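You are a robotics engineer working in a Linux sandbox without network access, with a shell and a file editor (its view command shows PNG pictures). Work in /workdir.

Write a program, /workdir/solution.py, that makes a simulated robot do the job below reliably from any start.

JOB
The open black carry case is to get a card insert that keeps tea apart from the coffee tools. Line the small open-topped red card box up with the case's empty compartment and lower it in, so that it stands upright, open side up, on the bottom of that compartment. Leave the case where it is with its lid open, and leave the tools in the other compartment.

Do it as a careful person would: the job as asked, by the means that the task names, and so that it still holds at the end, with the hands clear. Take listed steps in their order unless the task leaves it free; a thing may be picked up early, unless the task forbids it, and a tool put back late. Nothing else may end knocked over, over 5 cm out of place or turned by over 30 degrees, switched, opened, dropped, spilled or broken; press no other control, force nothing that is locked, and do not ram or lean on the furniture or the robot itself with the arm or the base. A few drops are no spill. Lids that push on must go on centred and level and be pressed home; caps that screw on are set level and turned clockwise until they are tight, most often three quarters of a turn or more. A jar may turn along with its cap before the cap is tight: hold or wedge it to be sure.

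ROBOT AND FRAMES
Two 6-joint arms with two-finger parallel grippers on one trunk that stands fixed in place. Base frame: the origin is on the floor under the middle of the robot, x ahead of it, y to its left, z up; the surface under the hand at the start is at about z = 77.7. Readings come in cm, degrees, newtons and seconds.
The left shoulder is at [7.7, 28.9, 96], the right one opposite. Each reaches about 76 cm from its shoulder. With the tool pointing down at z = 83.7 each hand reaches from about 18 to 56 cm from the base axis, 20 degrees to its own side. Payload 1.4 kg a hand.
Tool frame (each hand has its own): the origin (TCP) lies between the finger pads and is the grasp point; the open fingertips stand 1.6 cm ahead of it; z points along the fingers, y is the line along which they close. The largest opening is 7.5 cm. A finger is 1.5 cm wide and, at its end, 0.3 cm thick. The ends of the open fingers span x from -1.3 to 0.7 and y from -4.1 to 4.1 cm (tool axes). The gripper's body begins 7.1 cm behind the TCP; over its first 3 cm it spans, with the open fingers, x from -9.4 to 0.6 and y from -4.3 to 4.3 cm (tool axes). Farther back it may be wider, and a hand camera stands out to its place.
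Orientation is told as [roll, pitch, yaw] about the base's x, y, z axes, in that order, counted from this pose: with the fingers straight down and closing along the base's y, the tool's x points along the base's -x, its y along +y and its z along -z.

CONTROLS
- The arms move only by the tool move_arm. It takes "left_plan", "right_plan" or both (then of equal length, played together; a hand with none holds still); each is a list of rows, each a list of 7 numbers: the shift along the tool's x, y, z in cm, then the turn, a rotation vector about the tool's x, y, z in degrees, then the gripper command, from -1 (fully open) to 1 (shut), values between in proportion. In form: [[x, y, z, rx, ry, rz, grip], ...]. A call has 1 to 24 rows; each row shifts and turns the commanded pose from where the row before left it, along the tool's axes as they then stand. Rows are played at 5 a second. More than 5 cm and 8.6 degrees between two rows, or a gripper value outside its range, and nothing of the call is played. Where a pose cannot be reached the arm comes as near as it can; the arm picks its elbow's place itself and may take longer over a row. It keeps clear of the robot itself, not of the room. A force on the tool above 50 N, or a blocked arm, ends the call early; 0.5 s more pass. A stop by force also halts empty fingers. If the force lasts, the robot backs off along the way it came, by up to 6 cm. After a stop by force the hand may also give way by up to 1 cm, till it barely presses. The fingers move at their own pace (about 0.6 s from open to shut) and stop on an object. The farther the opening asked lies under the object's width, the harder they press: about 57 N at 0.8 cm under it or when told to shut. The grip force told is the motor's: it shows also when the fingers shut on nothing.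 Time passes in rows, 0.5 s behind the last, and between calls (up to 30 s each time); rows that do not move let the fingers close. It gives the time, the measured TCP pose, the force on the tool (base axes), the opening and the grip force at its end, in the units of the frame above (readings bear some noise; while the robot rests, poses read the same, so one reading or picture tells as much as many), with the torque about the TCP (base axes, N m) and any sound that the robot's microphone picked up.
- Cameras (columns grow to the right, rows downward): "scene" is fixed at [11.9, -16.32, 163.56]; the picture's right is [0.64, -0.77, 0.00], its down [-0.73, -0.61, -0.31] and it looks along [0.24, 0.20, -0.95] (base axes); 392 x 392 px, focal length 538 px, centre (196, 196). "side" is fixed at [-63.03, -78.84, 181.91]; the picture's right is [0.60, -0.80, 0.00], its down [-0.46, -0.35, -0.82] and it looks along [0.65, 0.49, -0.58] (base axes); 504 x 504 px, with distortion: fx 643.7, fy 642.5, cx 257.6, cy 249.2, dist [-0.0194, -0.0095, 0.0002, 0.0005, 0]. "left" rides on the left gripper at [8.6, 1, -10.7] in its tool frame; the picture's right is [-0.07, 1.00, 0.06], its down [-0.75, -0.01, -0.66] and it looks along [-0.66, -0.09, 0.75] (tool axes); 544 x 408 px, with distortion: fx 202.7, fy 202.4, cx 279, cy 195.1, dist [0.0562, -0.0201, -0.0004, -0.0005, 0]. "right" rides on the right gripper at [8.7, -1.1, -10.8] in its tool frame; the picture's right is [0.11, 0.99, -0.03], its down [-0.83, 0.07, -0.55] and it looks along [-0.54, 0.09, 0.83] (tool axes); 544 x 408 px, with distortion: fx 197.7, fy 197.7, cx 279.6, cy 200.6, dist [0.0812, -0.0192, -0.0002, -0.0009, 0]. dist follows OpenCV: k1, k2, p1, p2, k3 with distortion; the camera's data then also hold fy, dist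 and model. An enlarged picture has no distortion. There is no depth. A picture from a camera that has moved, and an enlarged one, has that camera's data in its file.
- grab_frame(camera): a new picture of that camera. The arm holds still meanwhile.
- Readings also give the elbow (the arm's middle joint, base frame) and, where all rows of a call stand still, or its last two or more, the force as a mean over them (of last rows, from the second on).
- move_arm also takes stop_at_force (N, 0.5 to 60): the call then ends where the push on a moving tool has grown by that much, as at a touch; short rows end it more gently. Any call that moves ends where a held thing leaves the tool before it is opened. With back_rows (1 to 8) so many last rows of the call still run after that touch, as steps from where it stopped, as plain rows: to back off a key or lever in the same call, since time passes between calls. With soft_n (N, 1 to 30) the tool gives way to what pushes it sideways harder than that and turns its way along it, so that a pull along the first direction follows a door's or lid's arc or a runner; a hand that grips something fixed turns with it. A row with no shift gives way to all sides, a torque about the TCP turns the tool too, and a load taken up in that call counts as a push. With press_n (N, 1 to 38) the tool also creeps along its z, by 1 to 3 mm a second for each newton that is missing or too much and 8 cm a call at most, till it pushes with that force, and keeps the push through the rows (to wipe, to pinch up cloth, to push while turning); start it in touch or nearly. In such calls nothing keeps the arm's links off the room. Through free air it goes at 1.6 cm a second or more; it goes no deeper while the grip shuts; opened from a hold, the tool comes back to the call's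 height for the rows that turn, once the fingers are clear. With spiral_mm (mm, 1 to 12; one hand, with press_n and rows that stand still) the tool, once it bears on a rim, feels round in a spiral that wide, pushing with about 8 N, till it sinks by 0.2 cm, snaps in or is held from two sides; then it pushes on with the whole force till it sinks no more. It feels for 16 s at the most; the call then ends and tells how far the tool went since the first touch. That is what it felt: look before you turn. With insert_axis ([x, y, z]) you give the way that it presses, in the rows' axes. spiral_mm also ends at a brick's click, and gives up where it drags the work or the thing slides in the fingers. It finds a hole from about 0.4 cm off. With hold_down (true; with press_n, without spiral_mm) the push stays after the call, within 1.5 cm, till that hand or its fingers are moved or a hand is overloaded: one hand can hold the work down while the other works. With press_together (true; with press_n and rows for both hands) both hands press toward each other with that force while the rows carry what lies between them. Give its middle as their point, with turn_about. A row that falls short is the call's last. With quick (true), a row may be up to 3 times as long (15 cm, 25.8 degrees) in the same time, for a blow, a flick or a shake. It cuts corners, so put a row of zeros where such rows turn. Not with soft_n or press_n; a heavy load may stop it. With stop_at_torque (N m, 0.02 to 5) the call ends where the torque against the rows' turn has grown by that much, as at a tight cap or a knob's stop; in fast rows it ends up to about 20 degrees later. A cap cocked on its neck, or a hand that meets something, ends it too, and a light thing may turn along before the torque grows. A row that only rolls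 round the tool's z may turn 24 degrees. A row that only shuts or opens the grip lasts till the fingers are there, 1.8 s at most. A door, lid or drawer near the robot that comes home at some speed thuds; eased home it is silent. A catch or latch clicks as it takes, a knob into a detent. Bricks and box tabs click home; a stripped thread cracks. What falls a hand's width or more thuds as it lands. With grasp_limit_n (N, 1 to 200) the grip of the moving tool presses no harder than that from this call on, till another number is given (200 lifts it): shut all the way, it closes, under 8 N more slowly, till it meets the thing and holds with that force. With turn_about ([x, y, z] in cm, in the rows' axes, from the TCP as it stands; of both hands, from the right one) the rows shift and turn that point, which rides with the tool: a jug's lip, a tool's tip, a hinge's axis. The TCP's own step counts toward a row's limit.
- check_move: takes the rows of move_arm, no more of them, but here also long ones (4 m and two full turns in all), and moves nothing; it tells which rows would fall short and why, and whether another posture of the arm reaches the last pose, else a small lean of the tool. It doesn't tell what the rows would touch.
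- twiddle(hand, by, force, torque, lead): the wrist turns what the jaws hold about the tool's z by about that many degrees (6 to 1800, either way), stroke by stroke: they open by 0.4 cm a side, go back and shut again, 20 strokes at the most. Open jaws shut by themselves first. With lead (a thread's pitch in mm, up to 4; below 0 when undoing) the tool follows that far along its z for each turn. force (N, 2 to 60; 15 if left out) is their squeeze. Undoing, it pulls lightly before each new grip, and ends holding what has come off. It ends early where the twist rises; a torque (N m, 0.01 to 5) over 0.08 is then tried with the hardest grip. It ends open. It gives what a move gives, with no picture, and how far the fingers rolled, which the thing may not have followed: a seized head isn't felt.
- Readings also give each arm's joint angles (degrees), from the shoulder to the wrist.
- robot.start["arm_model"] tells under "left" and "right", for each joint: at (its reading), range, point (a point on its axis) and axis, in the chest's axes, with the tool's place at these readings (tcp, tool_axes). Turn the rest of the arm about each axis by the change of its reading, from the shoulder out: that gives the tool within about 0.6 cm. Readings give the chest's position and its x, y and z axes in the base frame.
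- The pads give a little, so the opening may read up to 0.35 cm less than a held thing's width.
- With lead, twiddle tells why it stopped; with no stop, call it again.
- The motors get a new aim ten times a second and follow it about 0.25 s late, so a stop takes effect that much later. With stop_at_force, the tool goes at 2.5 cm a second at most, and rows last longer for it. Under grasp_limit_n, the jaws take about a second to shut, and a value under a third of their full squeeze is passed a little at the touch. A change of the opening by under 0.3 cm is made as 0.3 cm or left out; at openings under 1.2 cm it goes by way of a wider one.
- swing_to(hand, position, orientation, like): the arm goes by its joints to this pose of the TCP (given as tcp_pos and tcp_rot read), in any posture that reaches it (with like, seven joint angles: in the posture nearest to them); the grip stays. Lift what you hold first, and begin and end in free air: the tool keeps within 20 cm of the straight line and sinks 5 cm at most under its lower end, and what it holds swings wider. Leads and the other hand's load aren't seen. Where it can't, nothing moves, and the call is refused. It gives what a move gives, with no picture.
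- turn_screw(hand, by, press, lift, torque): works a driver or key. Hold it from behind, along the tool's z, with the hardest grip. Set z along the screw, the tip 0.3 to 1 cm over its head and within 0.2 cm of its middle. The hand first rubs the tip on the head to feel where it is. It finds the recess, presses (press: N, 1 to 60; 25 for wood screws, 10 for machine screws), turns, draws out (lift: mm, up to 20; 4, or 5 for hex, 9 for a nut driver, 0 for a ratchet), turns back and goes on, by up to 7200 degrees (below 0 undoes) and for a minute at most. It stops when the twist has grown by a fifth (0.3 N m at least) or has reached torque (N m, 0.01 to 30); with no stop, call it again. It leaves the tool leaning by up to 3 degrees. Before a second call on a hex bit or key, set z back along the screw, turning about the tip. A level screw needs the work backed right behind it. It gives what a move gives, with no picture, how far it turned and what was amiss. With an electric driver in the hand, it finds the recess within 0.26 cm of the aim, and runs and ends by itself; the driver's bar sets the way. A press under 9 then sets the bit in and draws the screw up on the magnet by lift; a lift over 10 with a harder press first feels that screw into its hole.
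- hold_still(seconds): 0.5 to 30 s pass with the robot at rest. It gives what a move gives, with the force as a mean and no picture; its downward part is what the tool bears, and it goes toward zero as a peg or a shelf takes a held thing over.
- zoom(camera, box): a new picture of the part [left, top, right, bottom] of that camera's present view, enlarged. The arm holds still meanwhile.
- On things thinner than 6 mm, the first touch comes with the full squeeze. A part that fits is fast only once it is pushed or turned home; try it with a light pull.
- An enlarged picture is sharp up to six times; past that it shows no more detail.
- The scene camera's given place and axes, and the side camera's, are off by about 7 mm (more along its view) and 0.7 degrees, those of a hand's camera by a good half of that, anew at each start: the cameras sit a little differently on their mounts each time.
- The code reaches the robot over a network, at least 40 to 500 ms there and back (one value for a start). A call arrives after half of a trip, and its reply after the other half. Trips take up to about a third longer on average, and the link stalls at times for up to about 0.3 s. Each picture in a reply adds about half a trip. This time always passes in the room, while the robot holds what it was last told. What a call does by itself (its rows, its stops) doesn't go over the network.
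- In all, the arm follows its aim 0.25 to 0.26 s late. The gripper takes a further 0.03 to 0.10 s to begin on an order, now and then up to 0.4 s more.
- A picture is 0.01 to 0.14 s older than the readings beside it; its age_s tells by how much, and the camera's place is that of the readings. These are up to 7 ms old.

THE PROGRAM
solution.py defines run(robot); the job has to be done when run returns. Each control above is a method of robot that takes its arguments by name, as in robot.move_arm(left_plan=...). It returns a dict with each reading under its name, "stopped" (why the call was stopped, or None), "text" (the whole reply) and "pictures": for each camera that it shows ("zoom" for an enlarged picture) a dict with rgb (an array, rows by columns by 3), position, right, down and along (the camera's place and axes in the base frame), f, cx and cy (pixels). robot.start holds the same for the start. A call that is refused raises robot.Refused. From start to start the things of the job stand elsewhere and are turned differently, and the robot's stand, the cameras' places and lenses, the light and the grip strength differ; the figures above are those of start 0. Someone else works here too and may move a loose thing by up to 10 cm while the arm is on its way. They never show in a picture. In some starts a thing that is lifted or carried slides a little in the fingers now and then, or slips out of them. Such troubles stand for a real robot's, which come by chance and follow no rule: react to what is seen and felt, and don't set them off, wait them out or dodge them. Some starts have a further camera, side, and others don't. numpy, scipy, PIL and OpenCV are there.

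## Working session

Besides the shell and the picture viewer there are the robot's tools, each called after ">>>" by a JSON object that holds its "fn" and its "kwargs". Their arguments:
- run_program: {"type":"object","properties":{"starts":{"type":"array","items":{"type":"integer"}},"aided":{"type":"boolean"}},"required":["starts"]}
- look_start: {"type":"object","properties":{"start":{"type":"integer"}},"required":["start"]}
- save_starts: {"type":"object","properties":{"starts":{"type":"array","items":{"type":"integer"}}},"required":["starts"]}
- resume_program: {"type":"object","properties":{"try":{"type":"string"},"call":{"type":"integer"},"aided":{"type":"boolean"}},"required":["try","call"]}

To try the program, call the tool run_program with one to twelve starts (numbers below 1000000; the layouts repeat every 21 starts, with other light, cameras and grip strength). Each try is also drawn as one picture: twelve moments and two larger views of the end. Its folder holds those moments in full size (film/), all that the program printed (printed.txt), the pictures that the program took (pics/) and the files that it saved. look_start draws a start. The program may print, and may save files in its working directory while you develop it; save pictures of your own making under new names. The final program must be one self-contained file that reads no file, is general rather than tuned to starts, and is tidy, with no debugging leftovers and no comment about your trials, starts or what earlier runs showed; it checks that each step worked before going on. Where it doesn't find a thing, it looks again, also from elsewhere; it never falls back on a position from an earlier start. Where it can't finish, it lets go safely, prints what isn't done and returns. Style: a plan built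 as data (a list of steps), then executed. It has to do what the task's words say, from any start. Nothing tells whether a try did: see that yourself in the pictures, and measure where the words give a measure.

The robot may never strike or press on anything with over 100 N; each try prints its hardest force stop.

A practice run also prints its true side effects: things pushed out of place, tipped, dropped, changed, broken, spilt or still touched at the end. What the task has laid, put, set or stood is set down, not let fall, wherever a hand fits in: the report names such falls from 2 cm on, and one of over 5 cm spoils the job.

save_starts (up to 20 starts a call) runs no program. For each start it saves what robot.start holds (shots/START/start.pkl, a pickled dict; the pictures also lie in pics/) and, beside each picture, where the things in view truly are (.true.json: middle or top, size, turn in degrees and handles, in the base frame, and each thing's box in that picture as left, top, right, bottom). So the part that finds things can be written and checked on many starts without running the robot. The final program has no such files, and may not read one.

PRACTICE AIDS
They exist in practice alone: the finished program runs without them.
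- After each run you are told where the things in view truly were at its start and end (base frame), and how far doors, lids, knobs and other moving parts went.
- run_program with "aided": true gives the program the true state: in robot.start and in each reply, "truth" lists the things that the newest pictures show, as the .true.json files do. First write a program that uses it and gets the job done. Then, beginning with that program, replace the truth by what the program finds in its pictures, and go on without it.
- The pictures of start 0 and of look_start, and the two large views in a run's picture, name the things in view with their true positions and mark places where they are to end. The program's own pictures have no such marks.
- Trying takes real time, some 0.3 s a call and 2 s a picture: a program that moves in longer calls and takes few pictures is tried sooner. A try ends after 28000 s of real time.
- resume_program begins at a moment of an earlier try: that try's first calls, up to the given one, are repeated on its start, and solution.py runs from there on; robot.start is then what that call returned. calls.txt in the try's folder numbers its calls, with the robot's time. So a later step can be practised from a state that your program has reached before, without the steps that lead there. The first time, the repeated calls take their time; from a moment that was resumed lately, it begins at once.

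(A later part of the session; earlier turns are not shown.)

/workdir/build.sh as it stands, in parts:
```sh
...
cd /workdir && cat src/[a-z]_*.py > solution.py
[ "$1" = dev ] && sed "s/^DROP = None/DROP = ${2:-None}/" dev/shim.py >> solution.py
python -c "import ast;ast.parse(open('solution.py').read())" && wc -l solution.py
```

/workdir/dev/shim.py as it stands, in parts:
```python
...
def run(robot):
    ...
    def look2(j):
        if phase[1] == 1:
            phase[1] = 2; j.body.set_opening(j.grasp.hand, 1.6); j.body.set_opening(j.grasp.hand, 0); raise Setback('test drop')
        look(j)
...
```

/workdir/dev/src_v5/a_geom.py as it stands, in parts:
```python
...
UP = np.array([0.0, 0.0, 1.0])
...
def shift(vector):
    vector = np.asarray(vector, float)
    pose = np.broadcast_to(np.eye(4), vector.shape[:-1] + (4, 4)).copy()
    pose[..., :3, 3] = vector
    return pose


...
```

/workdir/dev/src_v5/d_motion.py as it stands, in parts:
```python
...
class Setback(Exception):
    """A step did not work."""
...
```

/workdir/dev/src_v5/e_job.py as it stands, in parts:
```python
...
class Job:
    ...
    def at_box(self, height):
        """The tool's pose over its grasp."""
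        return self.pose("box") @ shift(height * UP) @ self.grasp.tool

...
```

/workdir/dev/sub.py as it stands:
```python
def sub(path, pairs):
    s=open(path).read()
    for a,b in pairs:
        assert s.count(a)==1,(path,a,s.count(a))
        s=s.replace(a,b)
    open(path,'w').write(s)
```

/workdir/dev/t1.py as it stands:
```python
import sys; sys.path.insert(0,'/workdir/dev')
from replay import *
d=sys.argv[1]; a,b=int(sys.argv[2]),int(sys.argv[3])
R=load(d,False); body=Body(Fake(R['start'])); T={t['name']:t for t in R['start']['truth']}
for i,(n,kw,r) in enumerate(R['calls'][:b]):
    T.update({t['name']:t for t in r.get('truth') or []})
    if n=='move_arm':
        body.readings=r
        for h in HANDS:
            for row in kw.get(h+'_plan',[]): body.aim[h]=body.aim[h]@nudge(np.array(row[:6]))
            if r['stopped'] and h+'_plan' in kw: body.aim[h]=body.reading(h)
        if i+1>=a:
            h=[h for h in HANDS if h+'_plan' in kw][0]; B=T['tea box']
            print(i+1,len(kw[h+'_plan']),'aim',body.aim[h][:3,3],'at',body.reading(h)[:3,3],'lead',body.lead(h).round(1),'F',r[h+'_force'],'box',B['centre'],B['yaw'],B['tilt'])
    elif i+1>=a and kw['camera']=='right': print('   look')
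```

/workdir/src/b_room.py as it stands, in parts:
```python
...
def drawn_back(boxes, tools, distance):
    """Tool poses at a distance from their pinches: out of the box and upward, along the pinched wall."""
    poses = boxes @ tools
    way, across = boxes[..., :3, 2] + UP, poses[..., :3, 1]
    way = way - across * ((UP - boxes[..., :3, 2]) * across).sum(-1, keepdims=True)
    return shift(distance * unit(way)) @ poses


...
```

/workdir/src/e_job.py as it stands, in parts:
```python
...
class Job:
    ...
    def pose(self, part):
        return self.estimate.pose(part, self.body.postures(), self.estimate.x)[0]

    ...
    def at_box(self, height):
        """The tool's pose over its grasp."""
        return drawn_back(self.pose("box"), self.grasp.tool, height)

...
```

```bash
cd /workdir; for k in 221 223; do grep "grasp [lr]\|line_up_f\|pinch_wall\|lift_hand" runs/030_start$k/log.txt | tail -n 20 | head -5 | cut -c1-190; done; n=$(grep -B1 -m1 "holds the left" runs/030_start221/log.txt | grep -o '#[0-9]*' | tr -d '#'); python dev/t1.py 030_start221 $((n-7)) $((n+2)) | cut -c1-190; ls runs/030_start221/film | tr '\n' ' '; grep "pinch_wall" runs/030_start221/log.txt | cut -c1-28 | tr '\n' ' '
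```

```text
     grasp left 52.4 [-6.29  0.12  7.64] lean 30 to [7.36 0.   0.77]
line_up_finger #68 t 152 cpu 57 true [ 7.76 -0.42  4.  ] yaw -16 tilt 90 foot 0.8 | err [-0.03 -0.08 -0.09] 0.1 tilt 89 | l w 4.20 F [-2.3, 0.8, 2.9] grip [ 6.4   2.41 10.25] j [ 0.2 -0.8  0
pinch_wall     #70 t 157 cpu 57 true [ 7.76 -0.42  4.  ] yaw -16 tilt 90 foot 0.8 | err [-0.03 -0.08 -0.09] 0.1 tilt 89 | l w 4.25 F [-8.2, 15.5, 18.3] grip [6.32 1.77 9.34] j [ 0.2 -0.8  0.
lift_hand      #72 t 162 cpu 57 true [ 7.76 -0.42  4.  ] yaw -16 tilt 90 foot 0.8 | err [-0.03 -0.08 -0.09] 0.1 tilt 89 | l w 4.20 F [-1.8, 0.0, -2.4] grip [6.58 8.9  9.84] j [ 0.2 -0.8  0.9
     grasp left 53.0 [-6.29  0.12  7.64] lean 30 to [ 7.36 -0.    0.77]
     grasp left 51.3 [-6.1   0.12  7.4 ] lean 27 to [24.83 -0.41  0.  ]
line_up_finger #68 t 131 cpu 58 true [ 6.56 -0.43  3.8 ] yaw -5 tilt 90 foot 0.7 | err [-0.15 -0.    0.06] -0.3 tilt 87 | l w 4.20 F [0.7, 0.4, 1.3] grip [6.43 2.31 9.83] j [-0.5 -0.2 -0.3  
pinch_wall     #71 t 136 cpu 58 true [ 6.52 -0.47  3.8 ] yaw -6 tilt 90 foot 0.7 | err [-0.11  0.04  0.06] 0.7 tilt 87 | l w 4.23 F [-1.4, 9.7, 20.1] grip [5.84 1.08 7.21] j [-0.5 -0.2 -0.3 
lift_hand      #73 t 141 cpu 58 true [ 6.42 -0.48  3.8 ] yaw -6 tilt 90 foot 0.7 | err [-0.01  0.04  0.06] 0.7 tilt 87 | l w 4.20 F [-0.1, 1.3, -2.7] grip [6.   8.49 7.63] j [-0.5 -0.2 -0.3 
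     grasp left 49.8 [-6.1   0.12  7.4 ] lean 27 to [26.4 -1.   0. ]
   look
45 6 aim [47.72 15.65 78.02] at [47.53 15.81 78.42] lead [-0.3  1.  -1.   0.2 -0.4 -0.3] F [-4.9, 0.6, 2.0] box [53.8, 9.2, 76.0] -1.0 90
46 1 aim [47.88 15.51 77.67] at [47.83 15.64 78.13] lead [-0.2  1.1 -1.   0.5 -0.2 -0. ] F [-4.7, -0.5, 1.8] box [53.8, 9.2, 76.0] -1.0 90
   look
50 4 aim [47.97 13.1  75.54] at [47.84 15.11 77.57] lead [-2.7  2.8 -0.1 -4.7 -0.  -1.7] F [-8.9, 9.0, 11.0] box [53.8, 9.1, 76.0] -1.0 90
51 3 aim [47.97 13.1  75.54] at [47.83 15.11 77.58] lead [-2.7  2.9 -0.2 -4.7 -0.  -1.7] F [-7.1, 8.5, 10.0] box [53.8, 9.1, 76.0] -1.0 90
52 13 aim [47.88 15.11 85.61] at [47.58 15.11 84.65] lead [ 0.1 -0.8 -0.9  1.   0.1 -0. ] F [1.1, 0.5, -2.5] box [53.8, 9.1, 76.0] -1.0 90
00_0s.png 01_32s.png 02_45s.png 03_72s.png 04_102s.png 05_124s.png 06_162s.png 07_196s.png 08_240s.png 09_284s.png 10_311s.png 11_356s.png pinch_wall     #24 t 52 cpu  pinch_wall     #50 t 112 cpu pinch_wall     #70 t 157 cpu pinch_wall     #89 t 201 cpu pinch_wall     #108 t 251 cp pinch_wall     #128 t 298 cp pinch_wall     #147 t 344 cp 
```

```bash
cd /workdir && cp dev/src_v5/b_room.py src/b_room.py && python - <<'E'
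import sys; sys.path.insert(0,'dev')
from sub import sub
sub('src/e_job.py',[('return drawn_back(self.pose("box"), self.grasp.tool, height)','return self.pose("box") @ shift(height * UP) @ self.grasp.tool')])
sub('dev/shim.py',[("raise Setback('test drop')","j.body.has_lost_hold = True; raise Setback('test drop')")])
E
diff -r src dev/src_v5; ./build.sh dev 0,1.8
```

```text
diff -r src/e_job.py dev/src_v5/e_job.py
215,216c215
<         # A box that has merely fallen into place is still to be lined up and lowered.
<         self.done = self.box_is_seated() and not self.body.has_lost_hold
---
>         self.done = self.box_is_seated()
377c376
<     print("Not done: the box has not been set down in the empty compartment.")
---
>     print("Not done: the box does not stand in the empty compartment.")
1512 solution.py
```

>>> {"fn": "run_program", "kwargs": {"starts": [233,241,244,225], "aided": true}}

```text
start 233: the program ran to its end; ended at 439 s after 221 calls; force stops 0; side effects: none; picture: runs/031_start233/film.png
truly, at the start (base frame, cm): tea box middle [43.3, -8.3, 74.5], turned 103.0 degrees; carry case right compartment top [45.3, 19.1, 71.5], turned -75.0 degrees; zip slider middle [30.0, 33.9, 75.0], slid to 21.98 (shut 0.0, open 22.0); carry case middle [43.4, 26.2, 73.2], turned -75.0 degrees; coffee scoop middle [37.8, 31.9, 72.5], turned -67.0 degrees; dosing funnel middle [44.6, 34.4, 73.1], turned -72.0 degrees; case lid middle [58.2, 30.2, 84.7], turned to 105.0 degrees (shut 0.0, open 105.0); lid middle [56.4, -0.4, 80.2], turned 15.0 degrees; orange marmalade jar middle [56.4, -0.4, 75.6], turned 15.0 degrees; dial middle [61.3, 41.4, 75.3], turned to 0.0 degrees (shut 0.0, open 355.0); press lever middle [69.4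, -25.7, 94.1], turned to -0.0 degrees (shut 0.0, open 110.0); press piston middle [73.3, -20.0, 87.0], slid to -0.0 (shut -0.1, open 8.1); brew cylinder middle [73.1, -20.3, 85.7], turned -125.0 degrees; filter basket middle [72.7, -17.9, 81.8], turned 107.0 degrees
truly, at the end (base frame, cm): tea box middle [45.6, 0.9, 74.5], turned -133.0 degrees; carry case right compartment top [45.3, 19.1, 71.5], turned -75.0 degrees; zip slider middle [30.0, 33.9, 75.0], slid to 21.98 (shut 0.0, open 22.0); case lid middle [58.2, 30.2, 84.7], turned to 105.0 degrees (shut 0.0, open 105.0); coffee scoop middle [37.8, 31.9, 72.5], turned -67.0 degrees; dosing funnel middle [44.6, 34.4, 73.1], turned -72.0 degrees; carry case middle [43.4, 26.2, 73.2], turned -75.0 degrees
truly, parts that move: zip slider slides from 0 (shut) to 220 (open) mm: 219.8 at the start, 219.8 to 219.8 on the way, 219.8 at the end; case lid turns from 0 (shut) to 105 (open) degrees: 105 at the start, 105 to 105 on the way, 105 at the end; dial turns from 0 (shut) to 355 (open) degrees: 0 at the start, 0 to 0 on the way, 0 at the end; press lever turns from 0 (shut) to 110 (open) degrees: -0 at the start, -0 to -0 on the way, -0 at the end; press piston slides from -1 (shut) to 81 (open) mm: -0 at the start, -0 to -0 on the way, -0 at the end; mill crank turns from 0 (shut) to 360 (open) degrees: -0 at the start, -0 to -0 on the way, -0 at the end
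Could not carry the box over: test drop.
Could not bring the hand over the box: the box is not where it was.
Could not line the fingers up with the wall: the right hand can't reach its place.
Could not line the fingers up with the wall: the right hand can't reach its place.
Could not line the fingers up with the wall: something holds the right hand back.
Could not confirm the result: the box does not stand in the compartment yet.
Could not get a firm hold: the box has slid in the fingers.
Not done: the box has not been set down in the empty compartment.

start 241: the program ran to its end; ended at 323 s after 185 calls; force stops 0; side effects: none; picture: runs/031_start241/film.png
truly, at the start (base frame, cm): tea box middle [44.8, -19.9, 80.9], turned 147.0 degrees; carry case right compartment top [53.3, 2.7, 77.7], turned -82.0 degrees; zip slider middle [38.7, 20.7, 81.5], slid to 23.86 (shut 0.0, open 23.9); coffee scoop middle [46.9, 17.5, 78.9], turned -74.0 degrees; cast iron weight middle [42.8, -43.7, 84.1], turned 116.0 degrees; glass carafe middle [50.4, -58.3, 85.7], turned -48.0 degrees; carry case middle [52.1, 10.6, 79.5], turned -82.0 degrees; dosing funnel middle [54.5, 19.3, 79.6], turned -79.0 degrees; tamping mat middle [42.3, -77.7, 77.1], turned -102.0 degrees; long spoon middle [42.7, -71.6, 77.6], turned -52.0 degrees; coffee tamper middle [44.0, -79.9, 79.3], turned -92.0 degrees; coffee leveller middle [40.7, -84.0, 79.3], turned -92.0 degrees; golden syrup bottle flip lid middle [41.3, 43.1, 93.7], turned to -0.0 degrees (shut 0.0, open 150.0); golden syrup bottle middle [41.3, 43.0, 85.1], turned 147.0 degrees; case lid middle [68.6, 13.0, 92.0], turned to 105.0 degrees (shut 0.0, open 105.0); cream pot lid middle [61.8,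 -66.7, 80.8], turned -127.0 degrees
truly, at the end (base frame, cm): tea box middle [53.7, 2.9, 81.7], turned -171.0 degrees; carry case right compartment top [53.3, 2.7, 77.7], turned -82.0 degrees; golden syrup bottle flip lid middle [41.3, 43.1, 93.7], turned to -0.0 degrees (shut 0.0, open 150.0); zip slider middle [38.7, 20.7, 81.5], slid to 23.86 (shut 0.0, open 23.9); golden syrup bottle middle [41.3, 43.0, 85.1], turned 147.0 degrees; cast iron weight middle [42.8, -43.7, 84.1], turned 116.0 degrees; coffee scoop middle [46.9, 17.5, 78.9], turned -74.0 degrees; dosing funnel middle [54.5, 19.3, 79.6], turned -79.0 degrees; press lever middle [68.4, -38.3, 102.2], turned to -0.0 degrees (shut 0.0, open 110.0)
truly, parts that move: zip slider slides from 0 (shut) to 239 (open) mm: 238.6 at the start, 238.6 to 238.6 on the way, 238.6 at the end; golden syrup bottle flip lid turns from 0 (shut) to 150 (open) degrees: -0 at the start, -0 to -0 on the way, -0 at the end; case lid turns from 0 (shut) to 105 (open) degrees: 105 at the start, 105 to 105 on the way, 105 at the end; press lever turns from 0 (shut) to 110 (open) degrees: -0 at the start, -0 to -0 on the way, -0 at the end; press piston slides from -1 (shut) to 88 (open) mm: -0 at the start, -0 to -0 on the way, -0 at the end; mill crank turns from 0 (shut) to 360 (open) degrees: -0 at the start, -0 to -0 on the way, -0 at the end
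Could not line the fingers up with the wall: the box is not where it was.
Could not carry the box over: test drop.
Could not confirm the result: the box does not stand in the compartment yet.
The box stands upright in the empty compartment.
Done.

start 244: the program ran to its end; ended at 179 s after 66 calls; force stops 0; side effects: tea box tipped; tea box was dropped, not set down; picture: runs/031_start244/film.png
truly, at the start (base frame, cm): tea box middle [42.5, -7.9, 73.4], turned -59.0 degrees; carry case right compartment top [44.0, 9.7, 70.5], turned -95.0 degrees; zip slider middle [34.8, 28.6, 74.0], slid to 21.58 (shut 0.0, open 21.6); coffee scoop middle [41.4, 24.1, 71.6], turned -87.0 degrees; dosing funnel middle [48.4, 24.1, 72.0], turned -92.0 degrees; carry case middle [44.6, 17.0, 72.2], turned -95.0 degrees; case lid middle [59.6, 15.7, 83.5], turned to 105.0 degrees (shut 0.0, open 105.0); lid middle [35.6, 50.0, 79.0], turned -93.0 degrees; orange marmalade jar middle [35.6, 50.0, 74.6], turned -93.0 degrees; dial middle [60.4, 45.5, 74.2], turned to 0.0 degrees (shut 0.0, open 355.0); kitchen timer middle [60.4, 45.5, 71.4], turned -20.0 degrees; press lever middle [69.5, -26.3, 92.7], turned to -0.0 degrees (shut 0.0, open 110.0); sponge middle [54.5, 54.8, 71.3]; press piston middle [71.5, -19.9, 85.7], slid to -0.0 (shut -0.1, open 8.0); brew cylinder middle [71.4, -20.2, 84.5], turned -108.0 degrees; filter basket middle [70.3, -18.1, 80.6], turned 124.0 degrees
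truly, at the end (base frame, cm): tea box middle [39.7, -4.4, 72.9], turned -18.0 degrees; carry case right compartment top [44.0, 9.7, 70.5], turned -95.0 degrees; zip slider middle [34.8, 28.6, 74.0], slid to 21.58 (shut 0.0, open 21.6); lid middle [35.6, 50.0, 79.0], turned -93.0 degrees; coffee scoop middle [41.4, 24.1, 71.6], turned -87.0 degrees; orange marmalade jar middle [35.6, 50.0, 74.6], turned -93.0 degrees; case lid middle [59.6, 15.7, 83.5], turned to 105.0 degrees (shut 0.0, open 105.0); dosing funnel middle [48.4, 24.1, 72.0], turned -92.0 degrees
truly, parts that move: zip slider slides from 0 (shut) to 216 (open) mm: 215.8 at the start, 215.8 to 215.8 on the way, 215.8 at the end; case lid turns from 0 (shut) to 105 (open) degrees: 105 at the start, 105 to 105 on the way, 105 at the end; dial turns from 0 (shut) to 355 (open) degrees: 0 at the start, 0 to 0 on the way, 0 at the end; press lever turns from 0 (shut) to 110 (open) degrees: -0 at the start, -0 to -0 on the way, -0 at the end; press piston slides from -1 (shut) to 80 (open) mm: -0 at the start, -0 to -0 on the way, -0 at the end; mill crank turns from 0 (shut) to 360 (open) degrees: -0 at the start, -0 to -0 on the way, -0 at the end
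Could not line the fingers up with the wall: the box is not where it was.
Could not carry the box over: test drop.
Could not choose a hand and a wall of the box: no hand can take the box where it is.
Could not choose a hand and a wall of the box: no hand can take the box where it is.
Could not choose a hand and a wall of the box: no hand can take the box where it is.
Could not choose a hand and a wall of the box: no hand can take the box where it is.
Could not choose a hand and a wall of the box: no hand can take the box where it is.
Not done: the box has not been set down in the empty compartment.

start 225: the program ran to its end; ended at 155 s after 102 calls; force stops 0; side effects: none; picture: runs/031_start225/film.png
truly, at the start (base frame, cm): tea box middle [46.3, -2.4, 81.1], turned 164.0 degrees; carry case right compartment top [44.0, 14.7, 77.9], turned -98.0 degrees; zip slider middle [35.2, 36.2, 81.7], slid to 24.01 (shut 0.0, open 24.0); carry case middle [45.2, 22.7, 79.7], turned -98.0 degrees; coffee scoop middle [42.2, 30.8, 79.0], turned -91.0 degrees; dosing funnel middle [50.0, 30.3, 79.6], turned -96.0 degrees; lid middle [54.3, -20.1, 97.8], turned 44.0 degrees; long life milk carton middle [54.3, -20.1, 87.5], turned 44.0 degrees; case lid middle [61.8, 20.3, 92.3], turned to 105.0 degrees (shut 0.0, open 105.0); lid middle [40.3, 55.5, 87.3], turned 126.0 degrees; dial middle [59.6, 43.2, 82.0], turned to 0.0 degrees (shut 0.0, open 355.0); orange marmalade jar middle [40.3, 55.5, 82.4], turned 126.0 degrees; kitchen timer middle [59.6, 43.2, 78.8], turned -124.0 degrees; filter basket middle [72.0, -22.6, 89.1], turned 118.0 degrees; press piston middle [73.1, -24.7, 94.7], slid to -0.0 (shut -0.1, open 8.9); brew cylinder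 middle [73.0, -25.1, 93.4], turned -114.0 degrees
truly, at the end (base frame, cm): tea box middle [43.9, 14.6, 81.9], turned -8.0 degrees; carry case right compartment top [44.0, 14.7, 77.9], turned -98.0 degrees; lid middle [54.3, -20.1, 97.8], turned 44.0 degrees; zip slider middle [35.2, 36.2, 81.7], slid to 24.01 (shut 0.0, open 24.0); coffee scoop middle [42.2, 30.8, 79.0], turned -91.0 degrees; long life milk carton middle [54.3, -20.1, 87.5], turned 44.0 degrees; carry case middle [45.2, 22.7, 79.7], turned -98.0 degrees; lid middle [40.3, 55.5, 87.3], turned 126.0 degrees; dosing funnel middle [50.0, 30.3, 79.6], turned -96.0 degrees; case lid middle [61.8, 20.3, 92.3], turned to 105.0 degrees (shut 0.0, open 105.0); orange marmalade jar middle [40.3, 55.5, 82.4], turned 126.0 degrees; press lever middle [70.1, -31.6, 102.5], turned to -0.0 degrees (shut 0.0, open 110.0)
truly, parts that move: zip slider slides from 0 (shut) to 240 (open) mm: 240.1 at the start, 240.1 to 240.1 on the way, 240.1 at the end; case lid turns from 0 (shut) to 105 (open) degrees: 105 at the start, 105 to 105 on the way, 105 at the end; dial turns from 0 (shut) to 355 (open) degrees: 0 at the start, 0 to 0 on the way, 0 at the end; press piston slides from -1 (shut) to 89 (open) mm: -0 at the start, -0 to -0 on the way, -0 at the end; press lever turns from 0 (shut) to 110 (open) degrees: -0 at the start, -0 to -0 on the way, -0 at the end; mill crank turns from 0 (shut) to 360 (open) degrees: -0 at the start, -0 to -0 on the way, -0 at the end
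Could not carry the box over: test drop.
The box stands upright in the empty compartment.
Done.
```

```bash
cd /workdir && cat build.sh && wc -l src/*.py && cat src/e_job.py
```

```text
#!/bin/sh
# ./build.sh [dev [a,b]]: concatenates src/ into solution.py (dev adds the logging shim; a,b = test release when the box middle is between a and b cm outside the case outline)
cd /workdir && cat src/[a-z]_*.py > solution.py
[ "$1" = dev ] && sed "s/^DROP = None/DROP = ${2:-None}/" dev/shim.py >> solution.py
python -c "import ast;ast.parse(open('solution.py').read())" && wc -l solution.py
  180 src/a_geom.py
  282 src/b_room.py
  462 src/c_vision.py
  119 src/d_motion.py
  377 src/e_job.py
 1420 total


# ---------------------------------------------------------------- the job

CAMERAS = ("scene",) + HANDS
CLEAR_HEIGHT = 113.0        # the hands pass over everything on the table from here up
# Postures of the left arm, high above the table, from which its camera looks over the work.
LOOKOUTS = np.array([(-8, -22, 78, 93, 0, 22), (14, -22, 78, 93, 0, 45), (-22, -8, 66, 92, 0, 0)], float)
# The fingers shut gently, and squeeze only once they lie on the two faces of a single wall.
FEELING_FORCE, PINCH_FORCE = 15.0, 50.0
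SHUT = 0.06                 # opening of fingers that have nothing between them
LIFT = 4.0                  # of the box over the table
POISE = 3.4                 # of the hand over the grasp, when its fingertips are just over the rim
# How far the box may shift and turn between two looks: as a rule, and when something disturbs it.
STANDING_DRIFT = (0.2, 0.2, 0, 0, 0, 1.5), (1.2, 1.2, 0.3, 5, 2, 5)
HELD_DRIFT = (0.3, 0.1, 0.3, 2, 4, 2), (1, 0.3, 1, 6, 15, 6)
SURE = {"case": 55.0, "box": 9.0}      # merit from which a thing counts as found
ROUNDS = 7


class Job:
    """The steps of the job, and what they know so far."""

    def __init__(self, robot):
        self.body = Body(robot)
        self.estimate = Estimate(self.body.models)
        self.views, self.station = [], 0
        self.empty_side = self.first_case = self.first_spot = self.grasp = self.pinch_posture = None
        self.done = False

    # What is known

    def pose(self, part):
        return self.estimate.pose(part, self.body.postures(), self.estimate.x)[0]

    def case(self):
        return Case(self.pose("tray"), *self.estimate.x[[SIZE, LID_ANGLE]])

    def room(self, hand=None):
        other = HANDS[hand == "left"]
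        balls = self.body.arms[other].balls(self.body.posture(other), self.body.width(other)) if hand else None
        return Room(self.case(), [self.first_spot], balls)

    def held(self):
        """The box's pose in the tool's frame."""
        return inv(self.body.tool(self.grasp.hand)) @ self.pose("box")

    def holds_box(self):
        hand = self.estimate.holder
        return hand is not None and not self.body.has_lost_hold and self.body.width(hand) > SHUT

    def box_corners(self):
        """In the case's frame."""
        return place(inv(self.pose("tray")) @ self.pose("box"), BOX_CORNERS * self.estimate.x[SIZE])

    def box_is_over_case(self):
        return outline_distance(self.box_corners(), CASE_HALF * self.estimate.x[SIZE]).min() < 0

    def hold_will_do(self):
        """A box that hangs from the very fingertips is not to be carried far."""
        if not self.holds_box():
            return False
        return inv(self.held())[2, 3] < RIM_HEIGHT * self.estimate.x[SIZE] or self.box_is_over_case()

    def has_empty_hand_out(self):
        return self.grasp is not None and not self.holds_box()

    def box_is_seated(self):
        case, box = self.case(), self.pose("box")
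        off = inv(case.seat(self.empty_side)) @ box
        return (np.abs(off[:3, 3]) < (2.0, 3.3, 1.0)).all() and tilt_of(off) < 6 and abs(wrap(yaw_of(off), 180)) < 8

    def case_has_moved(self):
        off = inv(self.first_case) @ self.pose("tray")
        return length(off[:2, 3]) > 4 or abs(yaw_of(off)) > 20

    # Looking

    def take_pictures(self):
        for hand in HANDS if self.views else ():
            way = length((self.body.posture(hand) - self.views[0].postures[hand]) * JOINT_REACH)
            self.estimate.loosen(JOINT_ERROR[hand], JOINT_DOUBT * min(way / 3, 0.2 + way / 70, 0.8))
        self.views = [View(camera, self.body.robot.grab_frame(camera=camera)["pictures"][camera], self.body)
                      for camera in CAMERAS]

    def adopt(self, estimate):
        self.estimate = estimate
        for hand, arm in self.body.arms.items():
            arm.error = estimate.x[JOINT_ERROR[hand]]

    def sees_case(self):
        estimate, merit = self.estimate.search(self.views, "case")
        if merit > SURE["case"]:
            self.adopt(estimate)
        return merit > SURE["case"]

    def sees_box(self):
        trials = []
        for rest in RESTS:
            self.estimate.forget_box(rest)
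            estimate, merit = self.estimate.search(self.views, "box")
            trials.append((merit - rest.handicap, estimate))
        merit, estimate = max(trials, key=lambda trial: trial[0])
        if merit > SURE["box"]:
            self.adopt(estimate)
        return merit > SURE["box"]

    def sees_tools(self):
        shine = {side: max(self.estimate.shine(view, side) for view in self.views) for side in (-1, 1)}
        if max(shine.values()) > 2 * min(shine.values()) + 0.01:
            self.empty_side = min(shine, key=shine.get)
        return self.empty_side is not None

    def look_round(self, sees):
        """Tries one lookout after the other, until the pictures show what is sought."""
        for _ in LOOKOUTS:
            if sees():
                return
            self.go_to_lookouts((self.station + 1) % len(LOOKOUTS))
            self.take_pictures()
            self.estimate.observe(self.views, sorted(self.estimate.known))
        raise Setback("it shows from nowhere")

    def look(self):
        """Brings the estimate up to date, provided that both things are about where they should be."""
        self.take_pictures()
        trials = []
        for handicap, drift in zip((0, 4), HELD_DRIFT if self.estimate.holder else STANDING_DRIFT):
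            estimate = self.estimate.copy()
            estimate.loosen(CASE_SPOT, (0.1, 0.1, 0.3))
            estimate.loosen(BOX_POSE, drift)
            seen, missed = estimate.observe(self.views, list(PARTS))
            trials.append((seen["box"] - handicap, estimate, seen, missed))
        _, estimate, seen, missed = max(trials, key=lambda trial: trial[0])
        for thing in PARTS:
            if missed[thing] > 3 * seen[thing] + 20:
                if thing == "case":
                    self.sees_case()
                raise Setback(f"the {thing} is not where it was")
        self.adopt(estimate)

    # Moving

    def travel(self, goal, pace=3.0, **load):
        hand = self.grasp.hand
        path, gap = plan_path(self.body.arms[hand], self.room(hand), self.body.posture(hand), goal,
                              self.body.opening[hand], **load)
        if gap < 0.5:
            raise Setback("there is no free way")
        self.body.follow(hand, path[1:], pace)

    def guide(self, target, within):
        """Steers the hand by sight to a pose, which each look may change."""
        for _ in range(4):
            self.body.settle(self.grasp.hand, target(), 0.6 * within)
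            self.look()
            off = as_six(inv(target()) @ self.body.tool(self.grasp.hand))
            if length(off[:3]) < within and length(off[3:]) < 3:
                return
        if length(off[:3]) > 2 * within:
            raise Setback("the hand doesn't get to its place")

    def lookout(self, hand, number=0):
        side = self.body.arms[hand].side
        return LOOKOUTS[number] * (side, 1, 1, 1, side, side)

    def go_to_lookouts(self, number):
        self.station = number
        self.body.move({hand: np.linspace(self.body.posture(hand), self.lookout(hand, number), 9)[1:]
                        for hand in HANDS}, 3.5)

    def at_box(self, height):
        """The tool's pose over its grasp."""
        return self.pose("box") @ shift(height * UP) @ self.grasp.tool

    def at_target(self, height):
        """The tool's pose that holds the box over its target, as level and true as the arm allows."""
        hand, tool, size = self.grasp.hand, inv(self.held()), self.estimate.x[SIZE]
        angles = grid(*[(0, -3, 3, -7, 7, -12, 12)] * 2, (0, -4, 4))
        boxes = nudge(np.c_[0 * angles, angles])
        boxes[:, 2, 3] -= place(boxes, BOX_CORNERS * size)[..., 2].min(1)
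        boxes = self.pose("tray") @ self.grasp.target @ boxes
        cost = station_cost(self.body.arms[hand], self.room(hand), boxes, tool, RELEASE_OPENING)
        return shift(height * UP) @ boxes[np.argmin(cost + 0.3 * (angles ** 2).sum(1))] @ tool

    def clearance(self):
        """Height of the box's lowest corner over its target."""
        box = inv(self.pose("tray") @ self.grasp.target) @ self.pose("box")
        return place(box, BOX_CORNERS * self.estimate.x[SIZE])[:, 2].min()

    # Steps

    def raise_hands(self):
        away = [hand for hand in HANDS if np.abs(self.body.posture(hand) - self.lookout(hand)).max() > 5]
        if away:
            rises = {hand: max(CLEAR_HEIGHT - self.body.tool(hand)[2, 3], 0) for hand in away}
            self.body.move({hand: self.body.way_up(hand, rises[hand]) for hand in away}, 3.0)
            self.go_to_lookouts(0)

    def find_case(self):
        self.estimate.forget_box()
        self.take_pictures()
        self.look_round(self.sees_case)
        if self.first_case is None:
            self.first_case = self.pose("tray")

    def find_box(self):
        self.look_round(self.sees_box)
        if self.first_spot is None:
            self.first_spot = self.pose("box")[:3, 3]

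    def find_empty_compartment(self):
        if self.empty_side is None:
            self.look_round(self.sees_tools)
        # A box that has merely fallen into place is still to be lined up and lowered.
        self.done = self.box_is_seated() and not self.body.has_lost_hold

    def plan_grasp(self):
        """The grasp is kept with its places in the case's frame."""
        room, box, offsets = self.room(), self.pose("box"), np.linspace(-1.6, 1.6, 5)
        seats = [room.case.seat(self.empty_side, offset) for offset in offsets]
        grasp = choose_grasp(self.body.arms, room, box, seats, offsets ** 2, stopovers_near(room, self.first_spot))
        if grasp.cost > 90:
            raise Setback("no hand can take the box where it is")
        on_case = inv(room.case.pose)
        flip = inv(box) @ grasp.source
        self.grasp = Grasp(grasp.hand, flip @ grasp.tool, on_case @ box, on_case @ grasp.target @ inv(flip), grasp.cost)

    def reach_over_box(self):
        self.body.opening[self.grasp.hand] = PICK_OPENING
        self.travel(self.body.posture_for(self.grasp.hand, self.at_box(HOVER)), box=self.pose("box"))
        self.look()

    def line_up_fingers(self):
        self.guide(lambda: self.at_box(POISE), 0.4)

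    def pinch_wall(self):
        hand = self.grasp.hand
        self.body.settle(hand, self.at_box(0), 0.3)
        self.look()
        if length(self.at_box(0)[:3, 3] - self.body.tool(hand)[:3, 3]) > 1.3:
            raise Setback("the wall is not well between the fingers")
        for force in (FEELING_FORCE, PINCH_FORCE):
            self.body.set_opening(hand, 0, grasp_limit_n=force)
            if not SHUT < self.body.width(hand) < 1.2:
                raise Setback("the fingers did not shut on the wall")
        self.estimate.fix_box_to(hand, self.held())
        self.pinch_posture, self.body.has_lost_hold = self.body.posture(hand), False

    def lift_box(self):
        hand = self.grasp.hand
        rise = (CASE_FLOOR + HOVER if self.box_is_over_case() else LIFT) - self.box_corners()[:, 2].min()
        self.body.settle(hand, shift(max(rise, 0) * UP) @ self.body.tool(hand), 0.8)
        self.look()

    def check_hold(self):
        if not self.hold_will_do():
            raise Setback("the box has slid in the fingers")

    def carry_box(self):
        self.travel(self.body.posture_for(self.grasp.hand, self.at_target(HOVER)), 2.5, held=self.held())
        self.look()

    def line_up_box(self):
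        self.guide(lambda: self.at_target(HOVER - 2.5), 0.4)

    def lower_box(self):
        """Goes down in small steps until the hand no longer follows its aim, then eases off."""
        hand, lag = self.grasp.hand, 0.0
        self.guide(lambda: self.at_target(1.8), 0.5)
        for _ in range(12):
            before = self.clearance()
            step = np.clip(before / 2, 0.35, 0.9)
            self.body.shift_aim(hand, -step * UP)
            sunk = before - self.clearance()
            lag = lag + step - sunk if sunk < 0.5 * step else 0.0
            if self.clearance() < -1 or self.clearance() < 0.8 and lag > 0.45:
                break
        self.body.shift_aim(hand, min(lag, 0.7) * UP)
        self.look()
        if self.clearance() > 0.9:
            raise Setback("the box doesn't get to the bottom")

    def put_box_back(self):
        hand = self.grasp.hand
        tool = self.body.arms[hand].forward(self.pinch_posture)[0] @ self.estimate.hold @ inv(self.held())
        if length((tool - self.body.tool(hand))[:2, 3]) > 2.5:
            self.body.move({hand: self.body.way_up(hand, LIFT)}, 1.0)
            self.travel(self.body.posture_for(hand, shift(LIFT * UP) @ tool), 2.5, held=self.held())
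        self.body.settle(hand, tool, 0.5)

    def let_go(self):
        hand = self.grasp.hand
        if self.estimate.holder:
            self.estimate.stand_box(self.pose("box"), (self.pose("tray") @ self.grasp.target)[2, 3])
        self.body.set_opening(hand, max(self.body.opening[hand], RELEASE_OPENING))
        if self.body.width(hand) < RELEASE_OPENING / 2:
            raise Setback("the fingers don't open")

    def lift_hand(self):
        self.body.move({self.grasp.hand: self.body.way_up(self.grasp.hand, HOVER)}, 1.0)

    def withdraw(self):
        self.travel(self.lookout(self.grasp.hand), box=self.pose("box"))
        self.grasp = None

    def check_box(self):
        self.look()
        self.done = self.box_is_seated()
        if not self.done:
            raise Setback("the box does not stand in the compartment yet")

    def perform(self, plan):
        """Executes the steps in turn, until one fails or the job is done."""
        for name, step in plan:
            try:
                step(self)
            except (Setback, self.body.robot.Refused, np.linalg.LinAlgError) as setback:
                print(f"Could not {name}: {setback}.")
                return
            if self.done:
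                return


FIND = [
    ("raise the hands for a clear view", Job.raise_hands),
    ("find the case", Job.find_case),
    ("find the box", Job.find_box),
    ("find the empty compartment", Job.find_empty_compartment),
    ("bring the hands back from looking round", Job.raise_hands),
]
TAKE = [
    ("choose a hand and a wall of the box", Job.plan_grasp),
    ("bring the hand over the box", Job.reach_over_box),
    ("line the fingers up with the wall", Job.line_up_fingers),
    ("pinch the wall", Job.pinch_wall),
]
INSERT = [
    ("lift the box", Job.lift_box),
    ("get a firm hold", Job.check_hold),
    ("carry the box over", Job.carry_box),
    ("line the box up", Job.line_up_box),
    ("lower the box", Job.lower_box),
    ("let go of the box", Job.let_go),
    ("lift the hand off the box", Job.lift_hand),
    ("see that the box has stayed", Job.look),
    ("take the hand away", Job.withdraw),
    ("confirm the result", Job.check_box),
]
PUT_BACK = [
    ("put the box back", Job.put_box_back),
    ("let go of the box", Job.let_go),
]
BACK_OFF = [
    ("open the fingers", Job.let_go),
    ("lift the hand", Job.lift_hand),
    ("take the hand away", Job.withdraw),
]
PLAN = FIND + TAKE + INSERT
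# After a setback, each of these plans is executed if its condition holds,
# so that a round ends with the box set down and the hand away from it.
RECOVERY = [(Job.hold_will_do, INSERT), (Job.holds_box, PUT_BACK), (Job.has_empty_hand_out, BACK_OFF)]


def run(robot):
    job = Job(robot)
    for _ in range(ROUNDS):
        if not job.holds_box():
            job.perform(PLAN)
        for applies, plan in RECOVERY:
            if applies(job):
                job.perform(plan)
        if job.done:
            print("The box stands upright in the empty compartment.")
            print("Not done: the case is no longer where it stood." if job.case_has_moved() else "Done.")
            return
    print("Not done: the box has not been set down in the empty compartment.")
```

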